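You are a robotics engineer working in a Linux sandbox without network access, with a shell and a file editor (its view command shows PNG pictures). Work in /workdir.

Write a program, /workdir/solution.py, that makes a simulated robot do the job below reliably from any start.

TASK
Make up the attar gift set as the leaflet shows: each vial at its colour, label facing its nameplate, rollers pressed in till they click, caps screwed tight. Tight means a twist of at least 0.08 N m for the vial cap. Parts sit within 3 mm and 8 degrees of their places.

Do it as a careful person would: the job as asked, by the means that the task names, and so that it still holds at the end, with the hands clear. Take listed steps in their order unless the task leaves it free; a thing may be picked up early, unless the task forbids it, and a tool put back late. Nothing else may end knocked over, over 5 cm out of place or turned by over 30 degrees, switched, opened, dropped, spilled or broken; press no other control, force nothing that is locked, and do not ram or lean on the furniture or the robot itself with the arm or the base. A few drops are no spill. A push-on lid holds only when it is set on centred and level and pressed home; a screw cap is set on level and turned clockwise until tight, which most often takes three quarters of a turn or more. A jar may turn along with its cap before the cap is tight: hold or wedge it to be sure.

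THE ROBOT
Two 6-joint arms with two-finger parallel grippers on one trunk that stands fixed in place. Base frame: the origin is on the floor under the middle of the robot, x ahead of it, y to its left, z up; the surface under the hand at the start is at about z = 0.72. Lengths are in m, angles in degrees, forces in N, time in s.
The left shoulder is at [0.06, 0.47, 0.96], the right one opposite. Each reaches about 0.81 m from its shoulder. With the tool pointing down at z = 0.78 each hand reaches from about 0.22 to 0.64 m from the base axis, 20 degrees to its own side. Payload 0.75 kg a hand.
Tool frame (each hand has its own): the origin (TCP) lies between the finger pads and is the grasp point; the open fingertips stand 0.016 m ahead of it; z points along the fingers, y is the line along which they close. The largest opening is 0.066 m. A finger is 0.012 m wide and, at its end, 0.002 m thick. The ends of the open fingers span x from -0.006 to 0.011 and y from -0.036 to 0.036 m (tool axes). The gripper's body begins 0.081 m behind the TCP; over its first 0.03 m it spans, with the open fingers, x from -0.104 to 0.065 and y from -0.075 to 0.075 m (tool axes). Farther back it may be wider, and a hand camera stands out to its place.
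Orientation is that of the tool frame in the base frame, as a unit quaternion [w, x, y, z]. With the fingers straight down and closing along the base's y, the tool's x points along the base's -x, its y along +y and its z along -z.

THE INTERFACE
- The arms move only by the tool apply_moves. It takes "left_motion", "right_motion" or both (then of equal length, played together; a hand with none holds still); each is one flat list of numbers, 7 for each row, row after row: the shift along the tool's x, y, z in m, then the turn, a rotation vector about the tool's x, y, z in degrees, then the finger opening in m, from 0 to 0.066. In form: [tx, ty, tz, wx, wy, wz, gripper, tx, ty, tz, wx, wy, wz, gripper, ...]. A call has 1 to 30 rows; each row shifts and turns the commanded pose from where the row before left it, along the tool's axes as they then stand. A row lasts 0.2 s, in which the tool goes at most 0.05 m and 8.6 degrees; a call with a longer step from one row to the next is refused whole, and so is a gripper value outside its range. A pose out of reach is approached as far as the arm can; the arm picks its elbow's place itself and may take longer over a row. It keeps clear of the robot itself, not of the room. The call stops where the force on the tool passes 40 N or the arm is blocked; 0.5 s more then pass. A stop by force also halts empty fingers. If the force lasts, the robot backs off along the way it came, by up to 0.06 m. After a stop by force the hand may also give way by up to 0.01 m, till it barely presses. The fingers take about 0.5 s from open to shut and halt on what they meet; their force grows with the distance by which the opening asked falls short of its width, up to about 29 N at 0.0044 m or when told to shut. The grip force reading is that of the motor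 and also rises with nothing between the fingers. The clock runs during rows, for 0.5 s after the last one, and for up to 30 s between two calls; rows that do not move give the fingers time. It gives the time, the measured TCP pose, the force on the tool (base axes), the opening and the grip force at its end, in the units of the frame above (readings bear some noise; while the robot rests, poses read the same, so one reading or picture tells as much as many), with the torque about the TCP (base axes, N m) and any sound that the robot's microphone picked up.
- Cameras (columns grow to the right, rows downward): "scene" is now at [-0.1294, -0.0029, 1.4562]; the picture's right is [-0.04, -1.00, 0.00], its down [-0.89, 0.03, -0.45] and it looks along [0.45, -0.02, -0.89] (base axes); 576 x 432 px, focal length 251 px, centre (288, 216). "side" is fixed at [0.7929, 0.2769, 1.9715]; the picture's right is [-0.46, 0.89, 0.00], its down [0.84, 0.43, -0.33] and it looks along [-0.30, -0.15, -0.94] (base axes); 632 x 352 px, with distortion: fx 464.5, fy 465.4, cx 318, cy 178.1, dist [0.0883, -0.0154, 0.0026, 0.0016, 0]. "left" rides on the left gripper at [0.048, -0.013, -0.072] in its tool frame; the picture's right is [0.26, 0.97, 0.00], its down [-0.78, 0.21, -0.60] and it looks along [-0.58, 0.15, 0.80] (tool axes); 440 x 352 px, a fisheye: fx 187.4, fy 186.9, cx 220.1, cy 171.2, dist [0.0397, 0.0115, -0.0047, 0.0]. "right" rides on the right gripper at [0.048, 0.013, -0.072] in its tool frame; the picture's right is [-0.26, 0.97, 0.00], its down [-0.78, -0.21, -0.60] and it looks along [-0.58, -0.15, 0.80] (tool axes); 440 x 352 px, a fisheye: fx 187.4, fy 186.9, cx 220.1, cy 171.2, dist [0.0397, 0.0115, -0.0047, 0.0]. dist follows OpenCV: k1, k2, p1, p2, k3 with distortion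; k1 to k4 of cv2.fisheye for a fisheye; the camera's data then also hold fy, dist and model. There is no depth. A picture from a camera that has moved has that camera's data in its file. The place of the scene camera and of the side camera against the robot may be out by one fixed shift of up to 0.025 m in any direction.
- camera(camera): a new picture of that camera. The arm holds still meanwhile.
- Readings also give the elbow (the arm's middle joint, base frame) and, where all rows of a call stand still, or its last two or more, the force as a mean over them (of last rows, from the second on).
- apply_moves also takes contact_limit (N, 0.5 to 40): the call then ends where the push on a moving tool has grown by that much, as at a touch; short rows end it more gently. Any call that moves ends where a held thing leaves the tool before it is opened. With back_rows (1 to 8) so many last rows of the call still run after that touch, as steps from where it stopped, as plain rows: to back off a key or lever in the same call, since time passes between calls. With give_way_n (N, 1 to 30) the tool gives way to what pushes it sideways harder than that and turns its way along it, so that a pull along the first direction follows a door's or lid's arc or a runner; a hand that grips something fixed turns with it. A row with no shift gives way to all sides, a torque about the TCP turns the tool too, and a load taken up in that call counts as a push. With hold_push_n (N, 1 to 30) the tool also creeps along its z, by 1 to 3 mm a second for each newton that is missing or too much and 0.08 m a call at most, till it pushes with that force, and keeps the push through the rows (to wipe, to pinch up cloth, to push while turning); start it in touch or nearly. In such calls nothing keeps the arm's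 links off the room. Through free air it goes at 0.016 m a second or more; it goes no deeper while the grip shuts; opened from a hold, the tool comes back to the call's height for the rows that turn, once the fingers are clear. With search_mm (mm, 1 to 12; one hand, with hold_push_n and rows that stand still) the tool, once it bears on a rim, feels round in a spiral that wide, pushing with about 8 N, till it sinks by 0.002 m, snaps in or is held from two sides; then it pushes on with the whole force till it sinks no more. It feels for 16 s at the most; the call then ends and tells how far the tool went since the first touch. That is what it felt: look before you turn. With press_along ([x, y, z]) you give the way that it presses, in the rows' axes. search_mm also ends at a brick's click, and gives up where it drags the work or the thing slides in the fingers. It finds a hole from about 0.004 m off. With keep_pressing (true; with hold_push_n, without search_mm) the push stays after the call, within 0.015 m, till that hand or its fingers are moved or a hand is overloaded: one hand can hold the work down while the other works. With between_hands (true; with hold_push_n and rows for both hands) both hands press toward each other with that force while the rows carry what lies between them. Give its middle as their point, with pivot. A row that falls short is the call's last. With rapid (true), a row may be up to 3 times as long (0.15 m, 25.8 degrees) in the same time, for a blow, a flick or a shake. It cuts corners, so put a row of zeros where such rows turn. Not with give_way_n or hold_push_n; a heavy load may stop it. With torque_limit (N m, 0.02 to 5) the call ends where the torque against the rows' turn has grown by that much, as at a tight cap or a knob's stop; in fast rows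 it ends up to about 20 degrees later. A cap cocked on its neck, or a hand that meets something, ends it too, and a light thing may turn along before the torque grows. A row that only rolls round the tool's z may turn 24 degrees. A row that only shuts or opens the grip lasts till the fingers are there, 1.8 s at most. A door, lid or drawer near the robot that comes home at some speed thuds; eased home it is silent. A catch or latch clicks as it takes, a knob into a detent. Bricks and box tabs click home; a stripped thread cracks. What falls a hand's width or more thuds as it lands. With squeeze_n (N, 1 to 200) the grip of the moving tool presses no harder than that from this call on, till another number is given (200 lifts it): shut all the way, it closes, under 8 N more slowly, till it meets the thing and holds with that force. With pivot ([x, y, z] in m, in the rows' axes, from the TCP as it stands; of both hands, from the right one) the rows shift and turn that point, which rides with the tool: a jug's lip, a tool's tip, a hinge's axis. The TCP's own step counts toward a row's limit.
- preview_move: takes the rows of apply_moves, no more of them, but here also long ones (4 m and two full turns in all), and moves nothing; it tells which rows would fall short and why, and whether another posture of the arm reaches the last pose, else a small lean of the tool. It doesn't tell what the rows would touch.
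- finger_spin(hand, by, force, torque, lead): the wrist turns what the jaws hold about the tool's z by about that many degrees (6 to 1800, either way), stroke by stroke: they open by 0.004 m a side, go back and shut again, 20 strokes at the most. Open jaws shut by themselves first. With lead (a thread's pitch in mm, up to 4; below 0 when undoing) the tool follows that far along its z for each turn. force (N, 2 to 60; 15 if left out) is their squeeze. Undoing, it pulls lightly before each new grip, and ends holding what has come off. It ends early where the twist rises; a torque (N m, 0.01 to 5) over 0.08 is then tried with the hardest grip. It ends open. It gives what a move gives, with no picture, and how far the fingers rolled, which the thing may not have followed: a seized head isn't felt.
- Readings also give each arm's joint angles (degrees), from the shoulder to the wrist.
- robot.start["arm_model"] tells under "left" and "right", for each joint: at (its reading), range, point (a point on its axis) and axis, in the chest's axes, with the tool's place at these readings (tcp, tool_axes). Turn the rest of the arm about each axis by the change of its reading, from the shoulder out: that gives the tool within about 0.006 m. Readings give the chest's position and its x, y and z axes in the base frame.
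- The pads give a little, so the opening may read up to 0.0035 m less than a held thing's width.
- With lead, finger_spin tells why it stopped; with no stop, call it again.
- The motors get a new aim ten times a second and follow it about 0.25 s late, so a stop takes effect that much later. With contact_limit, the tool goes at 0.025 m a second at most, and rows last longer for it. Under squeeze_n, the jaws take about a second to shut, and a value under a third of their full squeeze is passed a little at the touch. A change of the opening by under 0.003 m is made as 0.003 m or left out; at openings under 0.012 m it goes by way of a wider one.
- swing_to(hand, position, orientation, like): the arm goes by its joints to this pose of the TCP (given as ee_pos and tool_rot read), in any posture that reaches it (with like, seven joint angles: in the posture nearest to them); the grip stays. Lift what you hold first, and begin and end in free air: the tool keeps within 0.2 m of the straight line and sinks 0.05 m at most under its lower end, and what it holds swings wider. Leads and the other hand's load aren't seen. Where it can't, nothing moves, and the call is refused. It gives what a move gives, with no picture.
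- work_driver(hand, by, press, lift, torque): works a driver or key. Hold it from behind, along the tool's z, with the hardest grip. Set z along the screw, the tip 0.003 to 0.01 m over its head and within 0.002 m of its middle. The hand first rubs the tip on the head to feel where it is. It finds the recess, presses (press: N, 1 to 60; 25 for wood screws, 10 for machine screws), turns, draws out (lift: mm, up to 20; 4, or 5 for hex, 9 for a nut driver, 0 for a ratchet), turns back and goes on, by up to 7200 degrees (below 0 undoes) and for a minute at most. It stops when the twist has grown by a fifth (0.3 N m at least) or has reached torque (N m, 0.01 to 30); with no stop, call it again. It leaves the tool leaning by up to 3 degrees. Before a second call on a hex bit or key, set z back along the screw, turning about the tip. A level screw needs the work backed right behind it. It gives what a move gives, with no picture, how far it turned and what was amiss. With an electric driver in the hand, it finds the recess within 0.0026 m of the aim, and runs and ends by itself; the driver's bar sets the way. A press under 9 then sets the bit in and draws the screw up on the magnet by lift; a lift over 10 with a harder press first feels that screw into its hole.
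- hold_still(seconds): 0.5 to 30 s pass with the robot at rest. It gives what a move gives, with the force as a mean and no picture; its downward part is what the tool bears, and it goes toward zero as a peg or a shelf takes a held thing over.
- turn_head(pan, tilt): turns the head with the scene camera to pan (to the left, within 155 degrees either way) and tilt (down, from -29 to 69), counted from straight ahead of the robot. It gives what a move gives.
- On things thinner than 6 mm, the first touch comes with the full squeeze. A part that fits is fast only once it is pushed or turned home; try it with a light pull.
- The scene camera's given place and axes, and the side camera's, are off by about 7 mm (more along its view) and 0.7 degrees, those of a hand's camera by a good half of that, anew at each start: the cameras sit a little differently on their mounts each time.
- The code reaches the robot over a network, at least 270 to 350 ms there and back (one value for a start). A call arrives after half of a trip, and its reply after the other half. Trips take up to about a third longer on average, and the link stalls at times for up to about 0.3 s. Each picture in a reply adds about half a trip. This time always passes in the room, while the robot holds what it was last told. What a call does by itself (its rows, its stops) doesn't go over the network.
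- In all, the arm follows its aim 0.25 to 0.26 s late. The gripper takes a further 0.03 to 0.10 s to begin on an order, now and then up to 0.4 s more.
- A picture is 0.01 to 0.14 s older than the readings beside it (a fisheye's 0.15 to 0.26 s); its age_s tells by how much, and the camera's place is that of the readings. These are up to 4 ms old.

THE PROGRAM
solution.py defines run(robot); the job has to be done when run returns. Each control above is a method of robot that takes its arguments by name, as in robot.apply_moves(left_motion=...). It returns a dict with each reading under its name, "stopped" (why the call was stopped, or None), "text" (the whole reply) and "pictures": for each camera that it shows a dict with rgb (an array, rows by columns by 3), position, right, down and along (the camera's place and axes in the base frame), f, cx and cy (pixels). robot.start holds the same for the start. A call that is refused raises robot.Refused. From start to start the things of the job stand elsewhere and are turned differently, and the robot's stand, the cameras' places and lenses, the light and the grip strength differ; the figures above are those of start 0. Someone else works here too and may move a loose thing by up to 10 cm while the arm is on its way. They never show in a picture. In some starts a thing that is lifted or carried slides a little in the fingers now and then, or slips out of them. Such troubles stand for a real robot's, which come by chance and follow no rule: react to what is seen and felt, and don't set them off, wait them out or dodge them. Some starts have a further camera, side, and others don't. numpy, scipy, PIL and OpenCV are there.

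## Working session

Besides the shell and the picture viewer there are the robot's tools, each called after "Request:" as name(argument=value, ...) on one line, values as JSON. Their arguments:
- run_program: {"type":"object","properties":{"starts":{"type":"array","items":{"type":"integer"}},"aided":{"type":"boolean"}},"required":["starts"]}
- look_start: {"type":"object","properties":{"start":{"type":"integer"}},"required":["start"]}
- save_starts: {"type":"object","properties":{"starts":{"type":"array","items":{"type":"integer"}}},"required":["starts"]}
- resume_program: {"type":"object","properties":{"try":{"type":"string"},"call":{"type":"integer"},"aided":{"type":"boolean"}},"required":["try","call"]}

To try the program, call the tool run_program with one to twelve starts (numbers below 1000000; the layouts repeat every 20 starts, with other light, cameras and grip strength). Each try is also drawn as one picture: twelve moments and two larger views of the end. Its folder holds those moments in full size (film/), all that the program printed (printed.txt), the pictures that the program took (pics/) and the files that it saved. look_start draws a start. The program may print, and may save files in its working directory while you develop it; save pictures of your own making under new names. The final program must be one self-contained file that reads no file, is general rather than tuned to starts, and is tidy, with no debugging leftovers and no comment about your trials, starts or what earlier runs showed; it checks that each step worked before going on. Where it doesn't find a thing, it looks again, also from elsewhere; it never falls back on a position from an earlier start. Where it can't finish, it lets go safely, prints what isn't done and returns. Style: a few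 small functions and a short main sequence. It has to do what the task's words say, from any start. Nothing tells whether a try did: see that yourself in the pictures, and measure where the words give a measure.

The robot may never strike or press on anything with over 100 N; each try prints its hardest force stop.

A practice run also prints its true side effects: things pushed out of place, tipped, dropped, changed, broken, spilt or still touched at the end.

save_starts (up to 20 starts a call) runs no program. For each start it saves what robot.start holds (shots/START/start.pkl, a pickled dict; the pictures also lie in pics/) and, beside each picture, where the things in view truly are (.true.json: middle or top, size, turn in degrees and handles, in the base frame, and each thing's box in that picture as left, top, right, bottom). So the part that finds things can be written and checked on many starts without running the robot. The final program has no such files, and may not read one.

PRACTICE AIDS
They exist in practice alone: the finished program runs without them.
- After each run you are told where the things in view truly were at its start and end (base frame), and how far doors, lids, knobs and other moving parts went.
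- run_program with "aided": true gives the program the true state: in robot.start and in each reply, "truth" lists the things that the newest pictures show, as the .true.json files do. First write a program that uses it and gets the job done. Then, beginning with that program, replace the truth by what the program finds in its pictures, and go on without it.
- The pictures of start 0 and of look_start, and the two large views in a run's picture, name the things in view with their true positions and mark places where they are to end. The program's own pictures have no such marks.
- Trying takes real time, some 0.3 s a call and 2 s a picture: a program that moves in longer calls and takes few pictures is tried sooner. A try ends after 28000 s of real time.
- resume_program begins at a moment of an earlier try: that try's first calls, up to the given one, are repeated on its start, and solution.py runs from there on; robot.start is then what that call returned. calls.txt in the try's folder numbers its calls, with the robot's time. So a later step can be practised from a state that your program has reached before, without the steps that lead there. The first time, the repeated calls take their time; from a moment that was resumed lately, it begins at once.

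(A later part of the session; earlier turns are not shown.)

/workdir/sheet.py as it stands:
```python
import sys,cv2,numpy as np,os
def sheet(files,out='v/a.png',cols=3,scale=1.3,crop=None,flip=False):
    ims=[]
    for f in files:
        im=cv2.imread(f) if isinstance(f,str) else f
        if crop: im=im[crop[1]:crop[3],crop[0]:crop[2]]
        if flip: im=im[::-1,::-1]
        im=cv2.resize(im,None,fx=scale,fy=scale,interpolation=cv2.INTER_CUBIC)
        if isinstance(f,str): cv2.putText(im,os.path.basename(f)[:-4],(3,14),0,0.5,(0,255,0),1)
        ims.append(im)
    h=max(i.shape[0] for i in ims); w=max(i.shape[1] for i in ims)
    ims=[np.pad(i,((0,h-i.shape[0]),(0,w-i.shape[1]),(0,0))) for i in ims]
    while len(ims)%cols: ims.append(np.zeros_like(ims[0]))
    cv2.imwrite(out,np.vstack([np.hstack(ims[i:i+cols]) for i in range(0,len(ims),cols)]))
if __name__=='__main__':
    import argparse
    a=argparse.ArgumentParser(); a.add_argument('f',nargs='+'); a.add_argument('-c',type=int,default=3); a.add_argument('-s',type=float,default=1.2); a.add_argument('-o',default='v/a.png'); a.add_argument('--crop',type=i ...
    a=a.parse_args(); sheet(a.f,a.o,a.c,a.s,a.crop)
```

```bash
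cd /workdir && cat src/f_bench.py harness.py exp.py
```

```text
# ---------------------------------------------------------------- what is where on the table
CELL = 0.002
MAP = np.moveaxis(np.mgrid[0.19:0.72:CELL, -0.46:0.52:CELL, TABLE + 0.01:1:1][..., 0], 0, -1)
RING = lathe((8, 0), (8, 10))[::6]
VIAL_FOOT, NECK_TOP = -0.016, 0.044


def table_map(pictures, height):
    """The colours so high above the table, as most pictures agree on them; black where none shows it."""
    layers, points = [], MAP + (height - 0.01) * UP
    for picture in pictures:
        sight, at = points - picture.eye, picture.pixels(points)
        distance = np.linalg.norm(sight, axis=2)
        shown = (lookup(picture.free, at) > 0.99) & (distance < 0.45) & (sight[..., 2] < -0.53 * distance)
        layers.append(np.ma.array(lookup(picture.light, at), mask=np.dstack([~shown] * 3)))
    return np.ma.median(np.ma.array(layers), 0).filled(0).astype(np.float32)


def broad(mask, size):
    """The areas of a mask that are at least so many cells across, small holes aside."""
    closed = cv2.morphologyEx(mask.astype(np.uint8), cv2.MORPH_CLOSE, np.ones((3, 3)))
    return cv2.morphologyEx(closed, cv2.MORPH_OPEN, np.ones((size, size)))


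def find_leaflet(colours):
    """The leaflet as an obstacle, from the line of its white foot."""
    white = broad(colours[..., 0] > 1.45, 7) * (MAP[..., 0] > 0.58)
    _, label, stats, _ = cv2.connectedComponentsWithStats(white)
    if len(stats) < 2 or stats[1:, cv2.CC_STAT_WIDTH].max() < 60:
        return leaflet_block(0.66)
    white = label == 1 + stats[1:, cv2.CC_STAT_WIDTH].argmax()
    columns = np.flatnonzero(white.any(0))
    x, y = MAP[white.argmax(0)[columns], columns, :2].T
    slope, foot = theilslopes(x, y, method="joint")[:2]
    return leaflet_block(foot - 0.005, -np.arctan(slope), (y[-1] / MM - 460, y[0] / MM + 460))


def find_front(colours):
    """The x of the table's front edge."""
    rows = np.median(colours[:70, (MAP[0, :, 1] > -0.05) & (MAP[0, :, 1] < 0.35)], 1)
    return MAP[1 + np.argmax(np.diff(cv2.blur(rows[:, 2] / (rows[:, 0] + 0.1), (1, 3))[:, 0])), 0, 0]


def find_clutter(odd):
    """Broad flat things, such as the rack, as obstacles."""
    blocks = []
    for contour in cv2.findContours(broad(odd, 15), cv2.RETR_EXTERNAL, cv2.CHAIN_APPROX_SIMPLE)[0]:
        centre, size, angle = cv2.minAreaRect(contour[:, 0, ::-1].astype(np.float32))
        half = np.array(size) * CELL / MM / 2
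        if half.max() > 35:
            T = level_pose(*(MAP[0, 0, :2] + np.array(centre) * CELL), angle * DEG, TABLE)
            blocks.append(block(T, (-half[0], half[0]), (-half[1], half[1]), (0, 15)))
    return blocks


def likeness(colours, kind):
    """How much each cell of the map looks like the middle of such a part, from 0 to 1."""
    red, green, blue = np.moveaxis(colours + 0.005, -1, 0)
    if kind is ROLLER:
        around = cv2.morphologyEx(blue, cv2.MORPH_OPEN, np.ones((13, 13)))
        return cv2.GaussianBlur(np.clip(blue - np.maximum(around, 0.75), 0, 0.6) / 0.6, (0, 0), 1.5)
    like = {"cap": (blue < 0.17 * red) & (green > 0.25 * red) & (red > 0.35), "khus": green > 1.2 * red,
            "rose": (green < 0.42 * red) & (blue > 0.65 * green) & (red > 0.2),
            "jasmine": (blue < 0.45 * green) & (green > 0.45 * red) & (red > 0.3)}[kind.name].astype(np.float32)
    return 1.3 * (cv2.GaussianBlur(like, (0, 0), 3) - cv2.blur(like, (31, 31)))


def best_pictures(pictures, spot, count):
    """The nearest pictures that show a spot from above."""
    shown = [p for p in pictures if p.sample(p.free, spot + RING).min() > 0.99 and unit(spot - p.eye)[2] < -0.5]
    return sorted(shown, key=lambda p: np.linalg.norm(p.eye - spot))[:count]


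def find_parts(pictures, colours, where):
    """The parts that the map suggests and the pictures bear out, the surest first."""
    parts, kept, higher = [], [], table_map(pictures, 0.033)
    for kind in VIALS + [CAP, ROLLER]:
        like = (likeness(colours, kind) + likeness(higher if kind in VIALS else colours, kind)) / 2 * where
        peaks = (like > 0.2) & (like >= cv2.dilate(like, np.ones((9, 9))))
        for spot in MAP[peaks][np.argsort(-like[peaks])][:8]:
            near = best_pictures(pictures, spot, 3)
            parts += fit_anyhow(near, kind, spot)[:1] if near else []
    for part in sorted(parts, key=lambda part: (part.kind is ROLLER) - part.score):
        apart = all(np.linalg.norm((part.middle - other.middle)[:2]) > 0.016 for other in kept)
        if apart and part.score > (0.65 if part.kind is CAP else 0.38):
            kept.append(part)
    return kept


def part_block(part):
    r, length = part.kind.radius / MM + 1, part.kind.length / MM
    return block(part.pose, (-r, r), (-r, r), (-1, length + 1), 0 if part.kind in VIALS else 4)


class Bench:
    """The arms, and where the stand, the loose parts and the obstacles were last seen."""

    def __init__(self, robot):
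        self.arms = [Arm(robot, "left"), Arm(robot, "right")]
        self.stand, self.parts, self.room, self.front = None, [], list(UNEXPLORED), 0.2
        self.built = {vial: [] for vial in VIALS}

    def use(self, arm):
        """Gets the other arm out of the way."""
        for other in self.arms:
            if other is not arm:
                park(other)
        return arm

    def nearest(self, point):
        return min(self.arms, key=lambda arm: np.linalg.norm(point - SHOULDER[arm.hand]))

    def pocket(self, vial, height=0.0):
        return self.stand @ pose((POCKET_X[vial.name] * MM, 0, height))

    def blocks(self, *without):
        """The obstacles on the table, without the given parts or vials in the stand."""
        blocks = self.room + [part_block(part) for part in self.parts if part not in without]
        for vial, built in self.built.items():
            if built and vial not in without:
                blocks += [block(self.pocket(vial), (-13, 13), (-13, 13), (0, 32)),
                           block(self.pocket(vial), (-12, 12), (-12, 12), (20, (45, 61, 66)[len(built) - 1]), 6)]
        return blocks + ([] if self in without else [block(self.stand, (-88, 88), (-36, 36), (-24, 0))])

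    def survey(self):
        """Looks the whole table over with both hand cameras."""
        pictures = []
        for arm in self.arms:
            self.use(arm)
            for x, y in ((0.32, 0.36), (0.55, 0.36), (0.55, 0.2), (0.55, 0.04), (0.32, 0.04), (0.32, 0.2)):
                target = np.array([x, y if arm.hand == "left" else -0.85 * y, TABLE])
                pictures.append(look_at(arm, target, (0.25,), UNEXPLORED, lambda sight: -3 * sight[2]))
        self.read_table(pictures)

    def read_table(self, pictures):
        def beside(blocks, margin):
            return clearance(MAP[..., None, :], blocks) > margin

        colours = table_map(pictures, 0.01)
        self.front, self.room, self.parts = find_front(colours), [PLATFORM, find_leaflet(colours)], []
        table = (MAP[..., 0] > self.front) & beside(self.blocks(), 0.005)
        self.room += find_clutter(table & ((colours.min(2) < 0.6 * colours.max(2)) | (colours.min(2) > 1.5)))
        self.parts = find_parts(pictures, colours, table & beside(self.room, 0.001) & (MAP[..., 1] > -0.41))

    def inspect(self, part):
        """Looks at a part from close by until its pose is sure; returns the pictures."""
        arm, pictures = self.use(self.nearest(part.middle)), []
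        arm.opening, wanted = OPEN, UP
        for _ in range(7):
            def dislike(sight):
                again = max([sight @ unit(p.eye - part.middle) for p in pictures], default=0)
                return 8 * max(again - 0.85, 0) - 2 * min(sight @ wanted, 0.65 + 0.3 * wanted[2])

            pictures.append(look_at(arm, part.middle, (0.135, 0.165, 0.2), self.blocks() + [slab(0)], dislike))
            if len(pictures) < 2:
                continue
            best, *others = fit_anyhow(pictures, part.kind, part.middle)
            if best.score < (0.35 if len(pictures) < 4 else 0.5):
                break
            part.pose, part.score = best.pose, best.score
            marks = [sum(mark_seen(p, part.kind, best.pose @ twin) for p in pictures) for twin in part.kind.twins]
            order = np.argsort(marks)[::-1]
            part.pose, wanted = best.pose @ part.kind.twins[order[0]], UP
            if len(order) > 1 and marks[order[0]] - marks[order[1]] < 0.8:
                sides = [(best.pose @ part.kind.twins[k])[:3, :3] @ part.kind.mark_side for k in order[:2]]
                wanted = min(sides, key=lambda side: max(side @ unit(p.eye - part.middle) for p in pictures) - side[2])
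            elif best.score > max([0.45] + [other.score + 0.12 for other in others if not alike(best, other)]):
                return pictures
        self.parts.remove(part)
        raise Trouble(f"the {part.kind.name} is not where it was seen")


# ---------------------------------------------------------------- development harness
import pickle, contextlib, traceback, time
np.set_printoptions(precision=2, suppress=True, linewidth=200)
LOG = []
U6 = np.repeat([1e3, 57.296], 3)
class Spy:
    def __init__(s, robot):
        s._r = robot; s.start = robot.start; s.Refused = robot.Refused; s.n = 0; s.truth = {}
    def __getattr__(s, name):
        def call(**kw):
            r = getattr(s._r, name)(**kw); s.n += 1; s.last = r
            extra = [l for l in r['text'].split('\n') if not l.startswith(('t:', 'left_', 'right_', 'chest', 'head', 'left joints', 'right joints'))]
            if name != 'camera' and (extra or r.get('stopped')): print('  [%d %s]' % (s.n, name), r.get('t'), r.get('stopped'), extra)
            LOG.append(('call', s.n, name, kw, {k: v for k, v in r.items() if k != 'pictures'}))
            return r
        return call
_look = Arm.look
PICS = []
def look(s, tag=''):
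    p = _look(s); p.tag = tag
    shot = s.robot.last['pictures'][s.hand]
    PICS.append(dict(n=s.robot.n, tag=tag, hand=s.hand, shot=shot, pose=p.pose, tool=s.tool, readings=s.readings, gap=s.gap, truth=s.robot.last.get('truth'),
                     tools={a.hand: (a.tool, a.gap) for a in ARMS}))
    return p
Arm.look = look
ARMS = []
_init = Arm.__init__
def init(s, *a):
    _init(s, *a); ARMS.append(s)
Arm.__init__ = init
def run(robot):
    with open('out.txt', 'w') as f, contextlib.redirect_stdout(f):
        try: main(Spy(robot))
        except Exception: traceback.print_exc(file=f)
    pickle.dump(dict(log=LOG, pics=PICS, cal={a.hand: (a.offset, a.mount, a.mount_error) for a in ARMS}), open('log.pkl', 'wb'))
    print(open('out.txt').read()[-600:])
def start_key(robot): return tuple(np.round(np.r_[robot.start['left_ee_pos'], robot.start['right_ee_pos']], 4))
def quat(T): return [float(v) for v in np.roll(Rotation.from_matrix(T[:3, :3]).as_quat(), 1)]
def truths(robot):
    seen = {}
    for t in list(robot.start.get('truth') or []) + [t for p in PICS for t in (p['truth'] or [])]:
        seen[t['name'], round(t['centre'][0], 2), round(t['centre'][1], 2)] = t
    return list(seen.values())
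def calibrated(robot, arms):
    import os
    name = '/workdir/cal/%s.pkl' % '_'.join('%.4f' % v for v in start_key(robot))
    if os.path.exists(name):
        stand, cal, TT = pickle.load(open(name, 'rb'))
        for a in arms: a.offset, a.mount, a.mount_error = cal[a.hand]
        for a in arms[::-1]: park(a)
    else:
        stand, views = calibrate(arms); TT = truths(robot)
        print(np.array([v.error for v in views]))
        pickle.dump((stand, {a.hand: (a.offset, a.mount, a.mount_error) for a in arms}, TT), open('cal_' + os.path.basename(name), 'wb'))
    print('stand', to_vector(stand) * U6, 'calls', robot.n)
    for a in arms: print(a.offset / DEG, a.mount_error * U6)
    t = [t for t in TT if 'stand' in t['name']][0]
    return stand, TT, stand @ inverse(level_pose(*t['centre'][:2], t['yaw'] * DEG, STAND_TOP))
def st(arm,tag,target=None):
    r=arm.reply;h=arm.hand
    print(tag,'n',arm.robot.n,'t',r['t'],'p',arm.tool[:3,3]*1e3,'miss',None if target is None else arm.miss(target)*U6,'gap',arm.gap,'gf',r[h+'_finger_force'],'F',r[h+'_contact_force'],'M',r[h+'_wrist_torque'],'lag',(arm.command-arm.readings)/DEG,'sag',arm.sag/DEG)
def resync(arm): arm.command=arm.readings+arm.sag
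def truth_now(arm,name,near=None,tag=''):
    arm.look(tag); c=[t for t in PICS[-1]['truth'] if name in t['name']]
    if near is not None: c.sort(key=lambda t:np.linalg.norm(np.array(t['centre'][:2])-near[:2]))
    print('   truth',tag,c[:1] and (c[0]['name'],c[0]['centre'],c[0]['yaw'],c[0]['tilt'],c[0]['foot_top_z']))
    return c[0] if c else None
def goto(arm,T,tag,**k):
    arm.line(T);n=arm.robot.n;ok=arm.settle(T,**k);st(arm,tag+' %s/%d'%(ok,arm.robot.n-n),T)
def layout_of(robot):
    for s in range(20):
        if start_key(robot)==tuple(np.round(np.r_[[(st:=pickle.load(open('/workdir/shots/%d/start.pkl'%s,'rb')))['left_ee_pos'],st['right_ee_pos']]].ravel(),4)): return s
def best_view(arm, target, distances, blocks, taken=(), steep=1.0):
    def cost(option):
        T, q = option
        ray = unit(target - apply(T, arm.mount[:3, 3]))
        alike = max([ray @ other for other in taken], default=0)
        return 0.15 * np.linalg.norm((q - arm.joints) * [1, 1, 1, 1, 1, 0.4]) + steep * ray[2] + 6 * max(alike - 0.75, 0)
    T = min(viewpoints(arm, target, distances, blocks), key=cost)[0]
    travel(arm, T, blocks)
    return unit(target - apply(T, arm.mount[:3, 3]))
def press_test(arm, T):
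    arm.opening=0.0
    travel(arm, shifted(T,.08*UP));goto(arm,shifted(T,.002*UP),'press start',tries=3)
    q0=arm.command.copy();J=jacobian(arm.hand,arm.joints);K=np.array([43,120,150,10,37,10.])
    for F in ((0,0,-4),(0,0,-8),(0,0,-14),(0,0,-20),(0,0,-27),(5,0,-25),(0,5,-25),(-5,0,-25),(0,-5,-25),(0,0,-20),(0,0,-10),(0,0,0)):
        ok=arm.play([q0+J[:3].T@np.array(F)/K]*3,.01);st(arm,'press %s'%(F,),T)
        if not ok: resync(arm);break
    arm.line(shifted(T,.1*UP));arm.opening=OPEN
def main(robot):
    arms=[Arm(robot,h) for h in('left','right')]; L,R=arms
    stand,TT,fix=calibrated(robot,arms)
    hi=(ABOVE_ALL, PLATFORM, LEAFLET)
    for arm,pts in((R,((.30,-.28),(.52,-.28),(.52,-.10),(.30,-.10))),(L,((.30,.36),(.52,.36),(.52,.22),(.52,.06),(.30,.06),(.30,.22)))):
        for x,y in pts:
            best_view(arm,np.array([x,y,TABLE]),(.25,),hi,steep=3);arm.look('survey')
        park(arm)
    TT=truths(robot);parts=[]
    for t in TT:
        if t['name'] in('roller plug','vial cap') or 'attar vial' in t['name']: parts.append((t,apply(fix,t['centre'])))
    blocks=[block(pose((0,0,TABLE)),(-999,1999),(-1999,1999),(-999,25)),PLATFORM,LEAFLET]+[block(pose(c),(-18,18),(-18,18),(-30,32)) for t,c in parts if 'attar' in t['name']]
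    for arm in arms:
        for k,(t,c) in enumerate(parts):
            if (c[1]>0)!=(arm is L): continue
            taken=[]
            for v in range(3):
                try: taken.append(best_view(arm,c,(.14,.17),blocks,taken))
                except ValueError: print('no view',t);break
                arm.look('close %d %s'%(k,t['name']))
        park(arm)
    pickle.dump((parts,fix,stand),open('parts.pkl','wb'))
    if layout_of(robot)%3==0:
        for arm,y in((L,.12),(R,-.12)):
            best=max(((min([np.linalg.norm(c[:2]-[x,yy]) for t,c in parts]+[np.linalg.norm(stand[:2,3]-[x,yy])-.08]),x,yy) for x in np.arange(.27,.42,.02) for yy in np.arange(y-.1,y+.05,.02)))
            T=leaning((best[1],best[2],TABLE+.017),0,0)
            if best[0]>.05 and reachable(arm.hand,T) is not None: press_test(arm,T)
            park(arm)
```

```bash
cd /workdir && ls shots/0 shots/0/pics start0/pics && cat layouts.py && cat shots/0/pics/000_scene.true.json | head -120
```

```text
shots/0:
pics
start.pkl

shots/0/pics:
000_left.json
000_left.png
000_left.true.json
000_right.json
000_right.png
000_right.true.json
000_scene.json
000_scene.png
000_scene.true.json
000_side.json
000_side.png
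000_side.true.json

start0/pics:
000_left.json
000_left.png
000_right.json
000_right.png
000_scene.json
000_scene.png
000_side.json
000_side.png
import json,glob,numpy as np,cv2
from sheet import sheet
def things(s):
    th={}
    for f in sorted(glob.glob(f'/workdir/shots/{s}/pics/*.true.json')):
        for t in json.load(open(f))['things']: th[(t['name'],tuple(t['centre']))]=t
    return list(th.values())
if __name__=='__main__':
    ims=[]
    for s in range(20):
        k=400;im=np.full((int(.62*k),int(.9*k),3),235,np.uint8)
        P=lambda p:(int((0.48-p[1])*k),int((0.78-p[0])*k))
        for y in(.47,-.47):
            cv2.circle(im,P((.06,y)),int(.59*k),(150,150,150),1);cv2.circle(im,P((.06,y)),int(.73*k),(200,200,200),1)
        cv2.line(im,P((.185,.5)),P((.185,-.5)),(0,0,0),2)
        n={}
        for t in things(s):
            c=np.array(t['centre'][:2]);a=np.radians(t['yaw']);R=np.array([[np.cos(a),-np.sin(a)],[np.sin(a),np.cos(a)]])
            col={'attar gift stand':(30,60,130),'rose attar vial':(0,0,255),'jasmine attar vial':(0,200,220),'khus attar vial':(0,160,0),'roller plug':(255,0,0),'vial cap':(200,0,200),'leaflet':(255,255,255)}.get(t['name'],(120,120,120))
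            sx,sy=t['size'][:2]
            if t['tilt']>45: sx=t['size'][2]
            pts=np.array([P(c+R@[i*sx/2,j*sy/2]) for i,j in((-1,-1),(1,-1),(1,1),(-1,1))]);cv2.fillPoly(im,[pts],col)
            if 'attar' in t['name']: cv2.line(im,P(c),P(c+R@[0,-sy*.5-.02]),(0,0,0),1)
            n[t['name']]=n.get(t['name'],0)+1
        cv2.putText(im,f"{s} p{n.get('roller plug')} c{n.get('vial cap')}",(3,14),0,.5,(0,0,0),1);cv2.rectangle(im,(0,0),(im.shape[1]-1,im.shape[0]-1),(0,0,0));ims.append(im)
    sheet(ims,'v/a.png',4,1)
{"time_s": 0.0, "things": [{"name": "attar gift stand", "centre": [0.485, 0.003, 0.732], "size": [0.176, 0.072, 0.024], "yaw": 151.0, "tilt": 0, "foot_top_z": [0.72, 0.744], "box": [263, 130, 304, 175]}, {"name": "rose attar vial", "centre": [0.527, -0.17, 0.75], "size": [0.024, 0.024, 0.06], "yaw": 91.0, "tilt": 0, "foot_top_z": [0.72, 0.78], "box": [327, 130, 336, 145]}, {"name": "jasmine attar vial", "centre": [0.567, -0.124, 0.75], "size": [0.024, 0.024, 0.06], "yaw": 30.0, "tilt": 0, "foot_top_z": [0.72, 0.78], "box": [314, 122, 321, 138]}, {"name": "khus attar vial", "centre": [0.291, -0.124, 0.75], "size": [0.024, 0.024, 0.06], "yaw": -87.0, "tilt": 0, "foot_top_z": [0.72, 0.78], "box": [321, 188, 331, 201]}, {"name": "roller plug", "centre": [0.428, 0.218, 0.727], "size": [0.014, 0.014, 0.021], "yaw": -162.0, "tilt": 90, "foot_top_z": [0.72, 0.734]}, {"name": "vial cap", "centre": [0.281, 0.079, 0.731], "size": [0.023, 0.023, 0.03], "yaw": 138.0, "tilt": 90, "foot_top_z": [0.72, 0.743], "box": [257, 197, 268, 208]}, {"name": "roller plug", "centre": [0.479, 0.336, 0.727], "size": [0.014, 0.014, 0.021], "yaw": -47.0, "tilt": 90, "foot_top_z": [0.72, 0.734]}, {"name": "vial cap", "centre": [0.38, 0.214, 0.731], "size": [0.023, 0.023, 0.03], "yaw":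 80.0, "tilt": 90, "foot_top_z": [0.72, 0.743], "box": [217, 174, 228, 182]}, {"name": "roller plug", "centre": [0.3, 0.26, 0.727], "size": [0.014, 0.014, 0.021], "yaw": -111.0, "tilt": 90, "foot_top_z": [0.72, 0.734]}, {"name": "vial cap", "centre": [0.446, 0.422, 0.731], "size": [0.023, 0.023, 0.03], "yaw": -178.0, "tilt": 90, "foot_top_z": [0.72, 0.743], "box": [160, 159, 168, 170]}, {"name": "leaflet", "centre": [0.751, 0.118, 0.853], "size": [0.42, 0.193, 0.265], "yaw": -94.0, "tilt": 0, "foot_top_z": [0.72, 0.985], "box": [181, 22, 310, 121]}]}
```

View /workdir/start0/pics/000_scene.png

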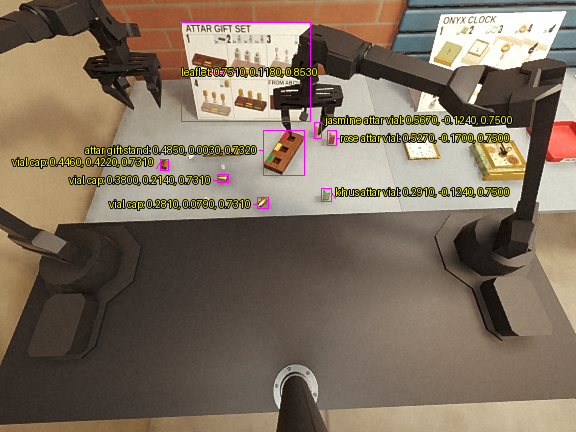

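```bash
cd /workdir && cat dev.py tags.py t15.py && ls runs && ls v | head -50
```

```text
import glob,pickle,sys
for _f in sorted(glob.glob('/workdir/src/[a-y]_*.py')): exec(compile(open(_f).read(),_f,'exec'))
from sheet import sheet
np.set_printoptions(precision=2,suppress=True,linewidth=200)
def given_pose(p):
    U,_,V=np.linalg.svd(np.column_stack([p['right'],p['down'],p['along']])); return pose(p['position'],U@V)
def show(pic,gain=0.55): return (np.clip(pic.light*gain,0,1)**(1/2.2)*255).astype(np.uint8)[:,:,::-1].copy()
def draw(im,uv,s,col=(0,0,255),off=(0,0)):
    for u in np.asarray(uv).reshape(-1,2): cv2.circle(im,(int(((u[0]-off[0]+.5)*s-.5)*16),int(((u[1]-off[1]+.5)*s-.5)*16)),14,col,-1,cv2.LINE_AA,4)
def zoom(pic,centre,half=50,s=4,pts=(),gain=0.55):
    c=np.round(centre).astype(int);off=c-half
    im=np.pad(show(pic,gain),((400,400),(400,400),(0,0)));o=np.clip(off+400,0,[im.shape[1]-2*half,im.shape[0]-2*half]);im=im[o[1]:o[1]+2*half,o[0]:o[0]+2*half]
    im=cv2.resize(im,None,fx=s,fy=s,interpolation=cv2.INTER_CUBIC)
    for k,uv in enumerate(pts): draw(im,uv,s,[(255,0,0),(0,0,255),(0,160,0),(255,0,255)][k%4],off)
    return im
def load(run):
    D=pickle.load(open(glob.glob(f'/workdir/runs/{run}*/log.pkl')[0],'rb'))
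    for p in D['pics']: p['pic']=Picture(p['shot'],p['pose'])
    return D
def raw(p): return p['shot']['rgb'][:,:,::-1].copy()
U6=np.repeat([1e3,57.296],3)
def plane(pic,T,u=(-20,20),v=(-5,65),s=8,gain=.5,grid=5):
    """picture laid on the x-z plane of T (mm), with a grid"""
    U,V=np.meshgrid(np.arange(u[0],u[1],1/s),np.arange(v[1],v[0],-1/s))
    im=lookup(show(pic,gain),pic.pixels(apply(T,np.dstack([U,0*U,V])*MM)),cv2.INTER_CUBIC).copy()
    for a in range(int(np.ceil(u[0]/grid))*grid,u[1],grid):
        for b in range(int(np.ceil(v[0]/grid))*grid,v[1],grid):
            cv2.circle(im,(int((a-u[0])*s),int((v[1]-b)*s)),1 if (a%10 or b%10) else 2,(255,0,0) if a and b else (0,0,255),-1)
    return im
def facing(T,eye):
    e=apply(inverse(T),eye);return T@pose((0,0,0),rot_z(heading(e)+np.pi/2))
def poly_dist(pic,corners,pts):
    """signed pixel distance of pts from a convex piece's outline"""
    ring=silhouette(corners,pic.eye)-pic.eye
    inward=unit(np.cross(ring,np.roll(ring,-1,0)))
    return -(unit(pic.rays(pts))@inward.T).min(1)*pic.focal[0]
def fit_shape(sets,make,p0,psig,sigma=(3,3,.05,.1,.1,5),reaches=(3,2,2,2),view_sigma=0.4):
    """sets: list of (pictures,T). returns params, poses"""
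    p=np.array(p0,float);Ts=[T for _,T in sets];nv=sum(len(s[0]) for s in sets);sh=np.zeros((nv,2))
    for reach in reaches:
        obs=[];M=make(p);v=0
        for k,(pics,_) in enumerate(sets):
            for pic in pics:
                eye=apply(inverse(Ts[k]),pic.eye)
                for m,piece in enumerate(M):
                    pts,al=outline(piece[0],eye);keep=np.ones(len(pts),bool)
                    for o in M:
                        if o is not piece and o[2] and piece[2]: keep&=~covered(pts,o[0],eye,.004)
                    if len(piece)>3: keep&=piece[3](pts,eye)
                    if keep.sum()<2: continue
                    e,n,f,_=find_edges(pic,apply(Ts[k],pts[keep]),al[keep]@Ts[k][:3,:3].T,np.tile(piece[1],(keep.sum(),1)),reach)
                    if f.any(): obs.append((k,v,pic,m,e[f]))
                v+=1
        sg=np.array(sigma)*np.repeat([MM,DEG],3)
        def res(x):
            M=make(x[:len(p)]);TT=[Ts[k]@from_vector(x[len(p)+6*k:][:6]*sg) for k in range(len(sets))];S=x[len(p)+6*len(sets):].reshape(-1,2)
            return np.concatenate([poly_dist(pic,apply(TT[k],M[m][0]),e+S[v]) for k,v,pic,m,e in obs]+[(x[:len(p)]-p0)/psig*.3,x[len(p):len(p)+6*len(sets)]*.3,S.ravel()/view_sigma*.3*3])
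        r=least_squares(res,np.r_[p,np.zeros(6*len(sets)),sh.ravel()],loss='soft_l1',f_scale=.3,max_nfev=12,diff_step=None,x_scale=1.0)
        p=r.x[:len(p)];Ts=[Ts[k]@from_vector(r.x[len(p)+6*k:][:6]*sg) for k in range(len(sets))];sh=r.x[len(p)+6*len(sets):].reshape(-1,2)
        print(p,'med',np.median(abs(r.fun)).round(3),len(r.fun))
    return p,Ts
def overlay(pic,M,T,half=40,s=5,gain=.5):
    pts,al,st=model_edges([m[:3] for m in M],apply(inverse(T),pic.eye))
    uv=pic.pixels(apply(T,pts));return zoom(pic,(uv.min(0)+uv.max(0))/2,half,s,[uv],gain)
def lying(c,yaw,length): 
    return pose(c,rot_z(yaw)@rot_y(np.pi/2))@pose((0,0,-length/2))
def recal(D):
    for p in D['pics']:
        o,m,e=D['cal'][p['hand']];p['pic'].pose=forward(p['hand'],p['readings']+o)@m@from_vector(e)
    return D
DS=(0,1,2,3,5,6,7,9,12,15,16,19)
def data(s):
    D=pickle.load(open(f'runs/009_start{s}/log.pkl','rb'));parts,fix,stand=pickle.load(open(f'runs/009_start{s}/parts.pkl','rb'))
    P=[p for p in D['pics'] if p['tag']]
    for p in P: p['pic']=Picture(p['shot'],p['pose'])
    return P,parts,fix,stand
exec(open('dev.py').read())
D=load(sys.argv[1]);P=D['pics']
Q=[p for p in P if p['tag']][int(sys.argv[2]):int(sys.argv[3])]
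ims=[]
for p in Q:
    im=raw(p);cv2.putText(im,'%d %s'%(p['n'],p['tag']),(3,14),0,.5,(0,255,0),1);ims.append(im)
sheet(ims,'v/a.png',int(sys.argv[4]) if len(sys.argv)>4 else 3,float(sys.argv[5]) if len(sys.argv)>5 else 1.1)
exec(open('dev.py').read())
import time
class Rb: start=pickle.load(open('shots/0/start.pkl','rb'))
for s in map(int,sys.argv[1:]):
    parts,fix,stand=pickle.load(open(f'runs/009_start{s}/parts.pkl','rb'));D=pickle.load(open(f'runs/009_start{s}/log.pkl','rb'));S=[]
    for p in D['pics']:
        if p['tag']=='survey':
            o,m,e=D['cal'][p['hand']];S.append(Picture(p['shot'],forward(p['hand'],p['readings']+o)@m@from_vector(e)))
    B=Bench(Rb);B.stand=stand;t0=time.time();B.read_table(S);F=B.parts;out=[]
    pickle.dump((B.stand,[(p.kind.name,p.pose,p.score) for p in B.parts],B.room,B.front),open(f'v/bench{s}.pkl','wb'))
    for t,c in parts:
        m=[f for f in F if f.kind.name in t['name'] and np.linalg.norm(f.middle-c)<.012]
        out.append('%s%.2f'%(m[0].kind.name[:3],m[0].score) if m else 'MISS %s %s'%(t['name'],c.round(2)));F=[f for f in F if f not in m]
    print(s,'%.1f'%(time.time()-t0),' '.join(sorted(out)),'| extra',[(f.kind.name,round(f.score,2),f.middle.round(2)) for f in F],'front %.3f'%B.front,[(inverse(b[0])[:2,3].round(2),(b[1][:2]*2e3).round()) for b in B.room[1:]])
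002_start5
003_start0
004_start0
004_start7
004_start9
005_start7
006_start9
007_start14
007_start4
008_start14
008_start4
008_start7
009_start0
009_start1
009_start12
009_start15
009_start16
009_start19
009_start2
009_start3
009_start5
009_start6
009_start7
009_start9
a.png
attar.png
b.png
bench0.pkl
bench1.pkl
bench12.pkl
bench15.pkl
bench16.pkl
bench19.pkl
bench2.pkl
bench3.pkl
bench5.pkl
bench6.pkl
bench7.pkl
bench9.pkl
c.png
c.txt
cap.png
r.txt
roller.png
```

View /workdir/v/attar.png

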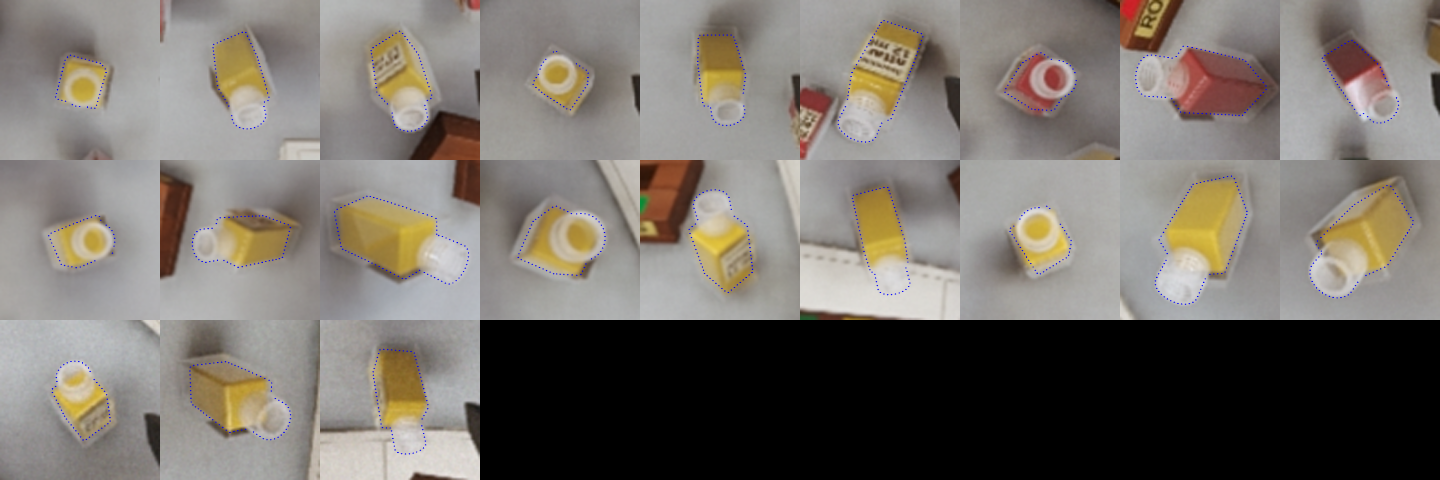

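```bash
cd /workdir && python layouts.py && cp v/a.png v/layouts.png
```

```text
(no output)
```

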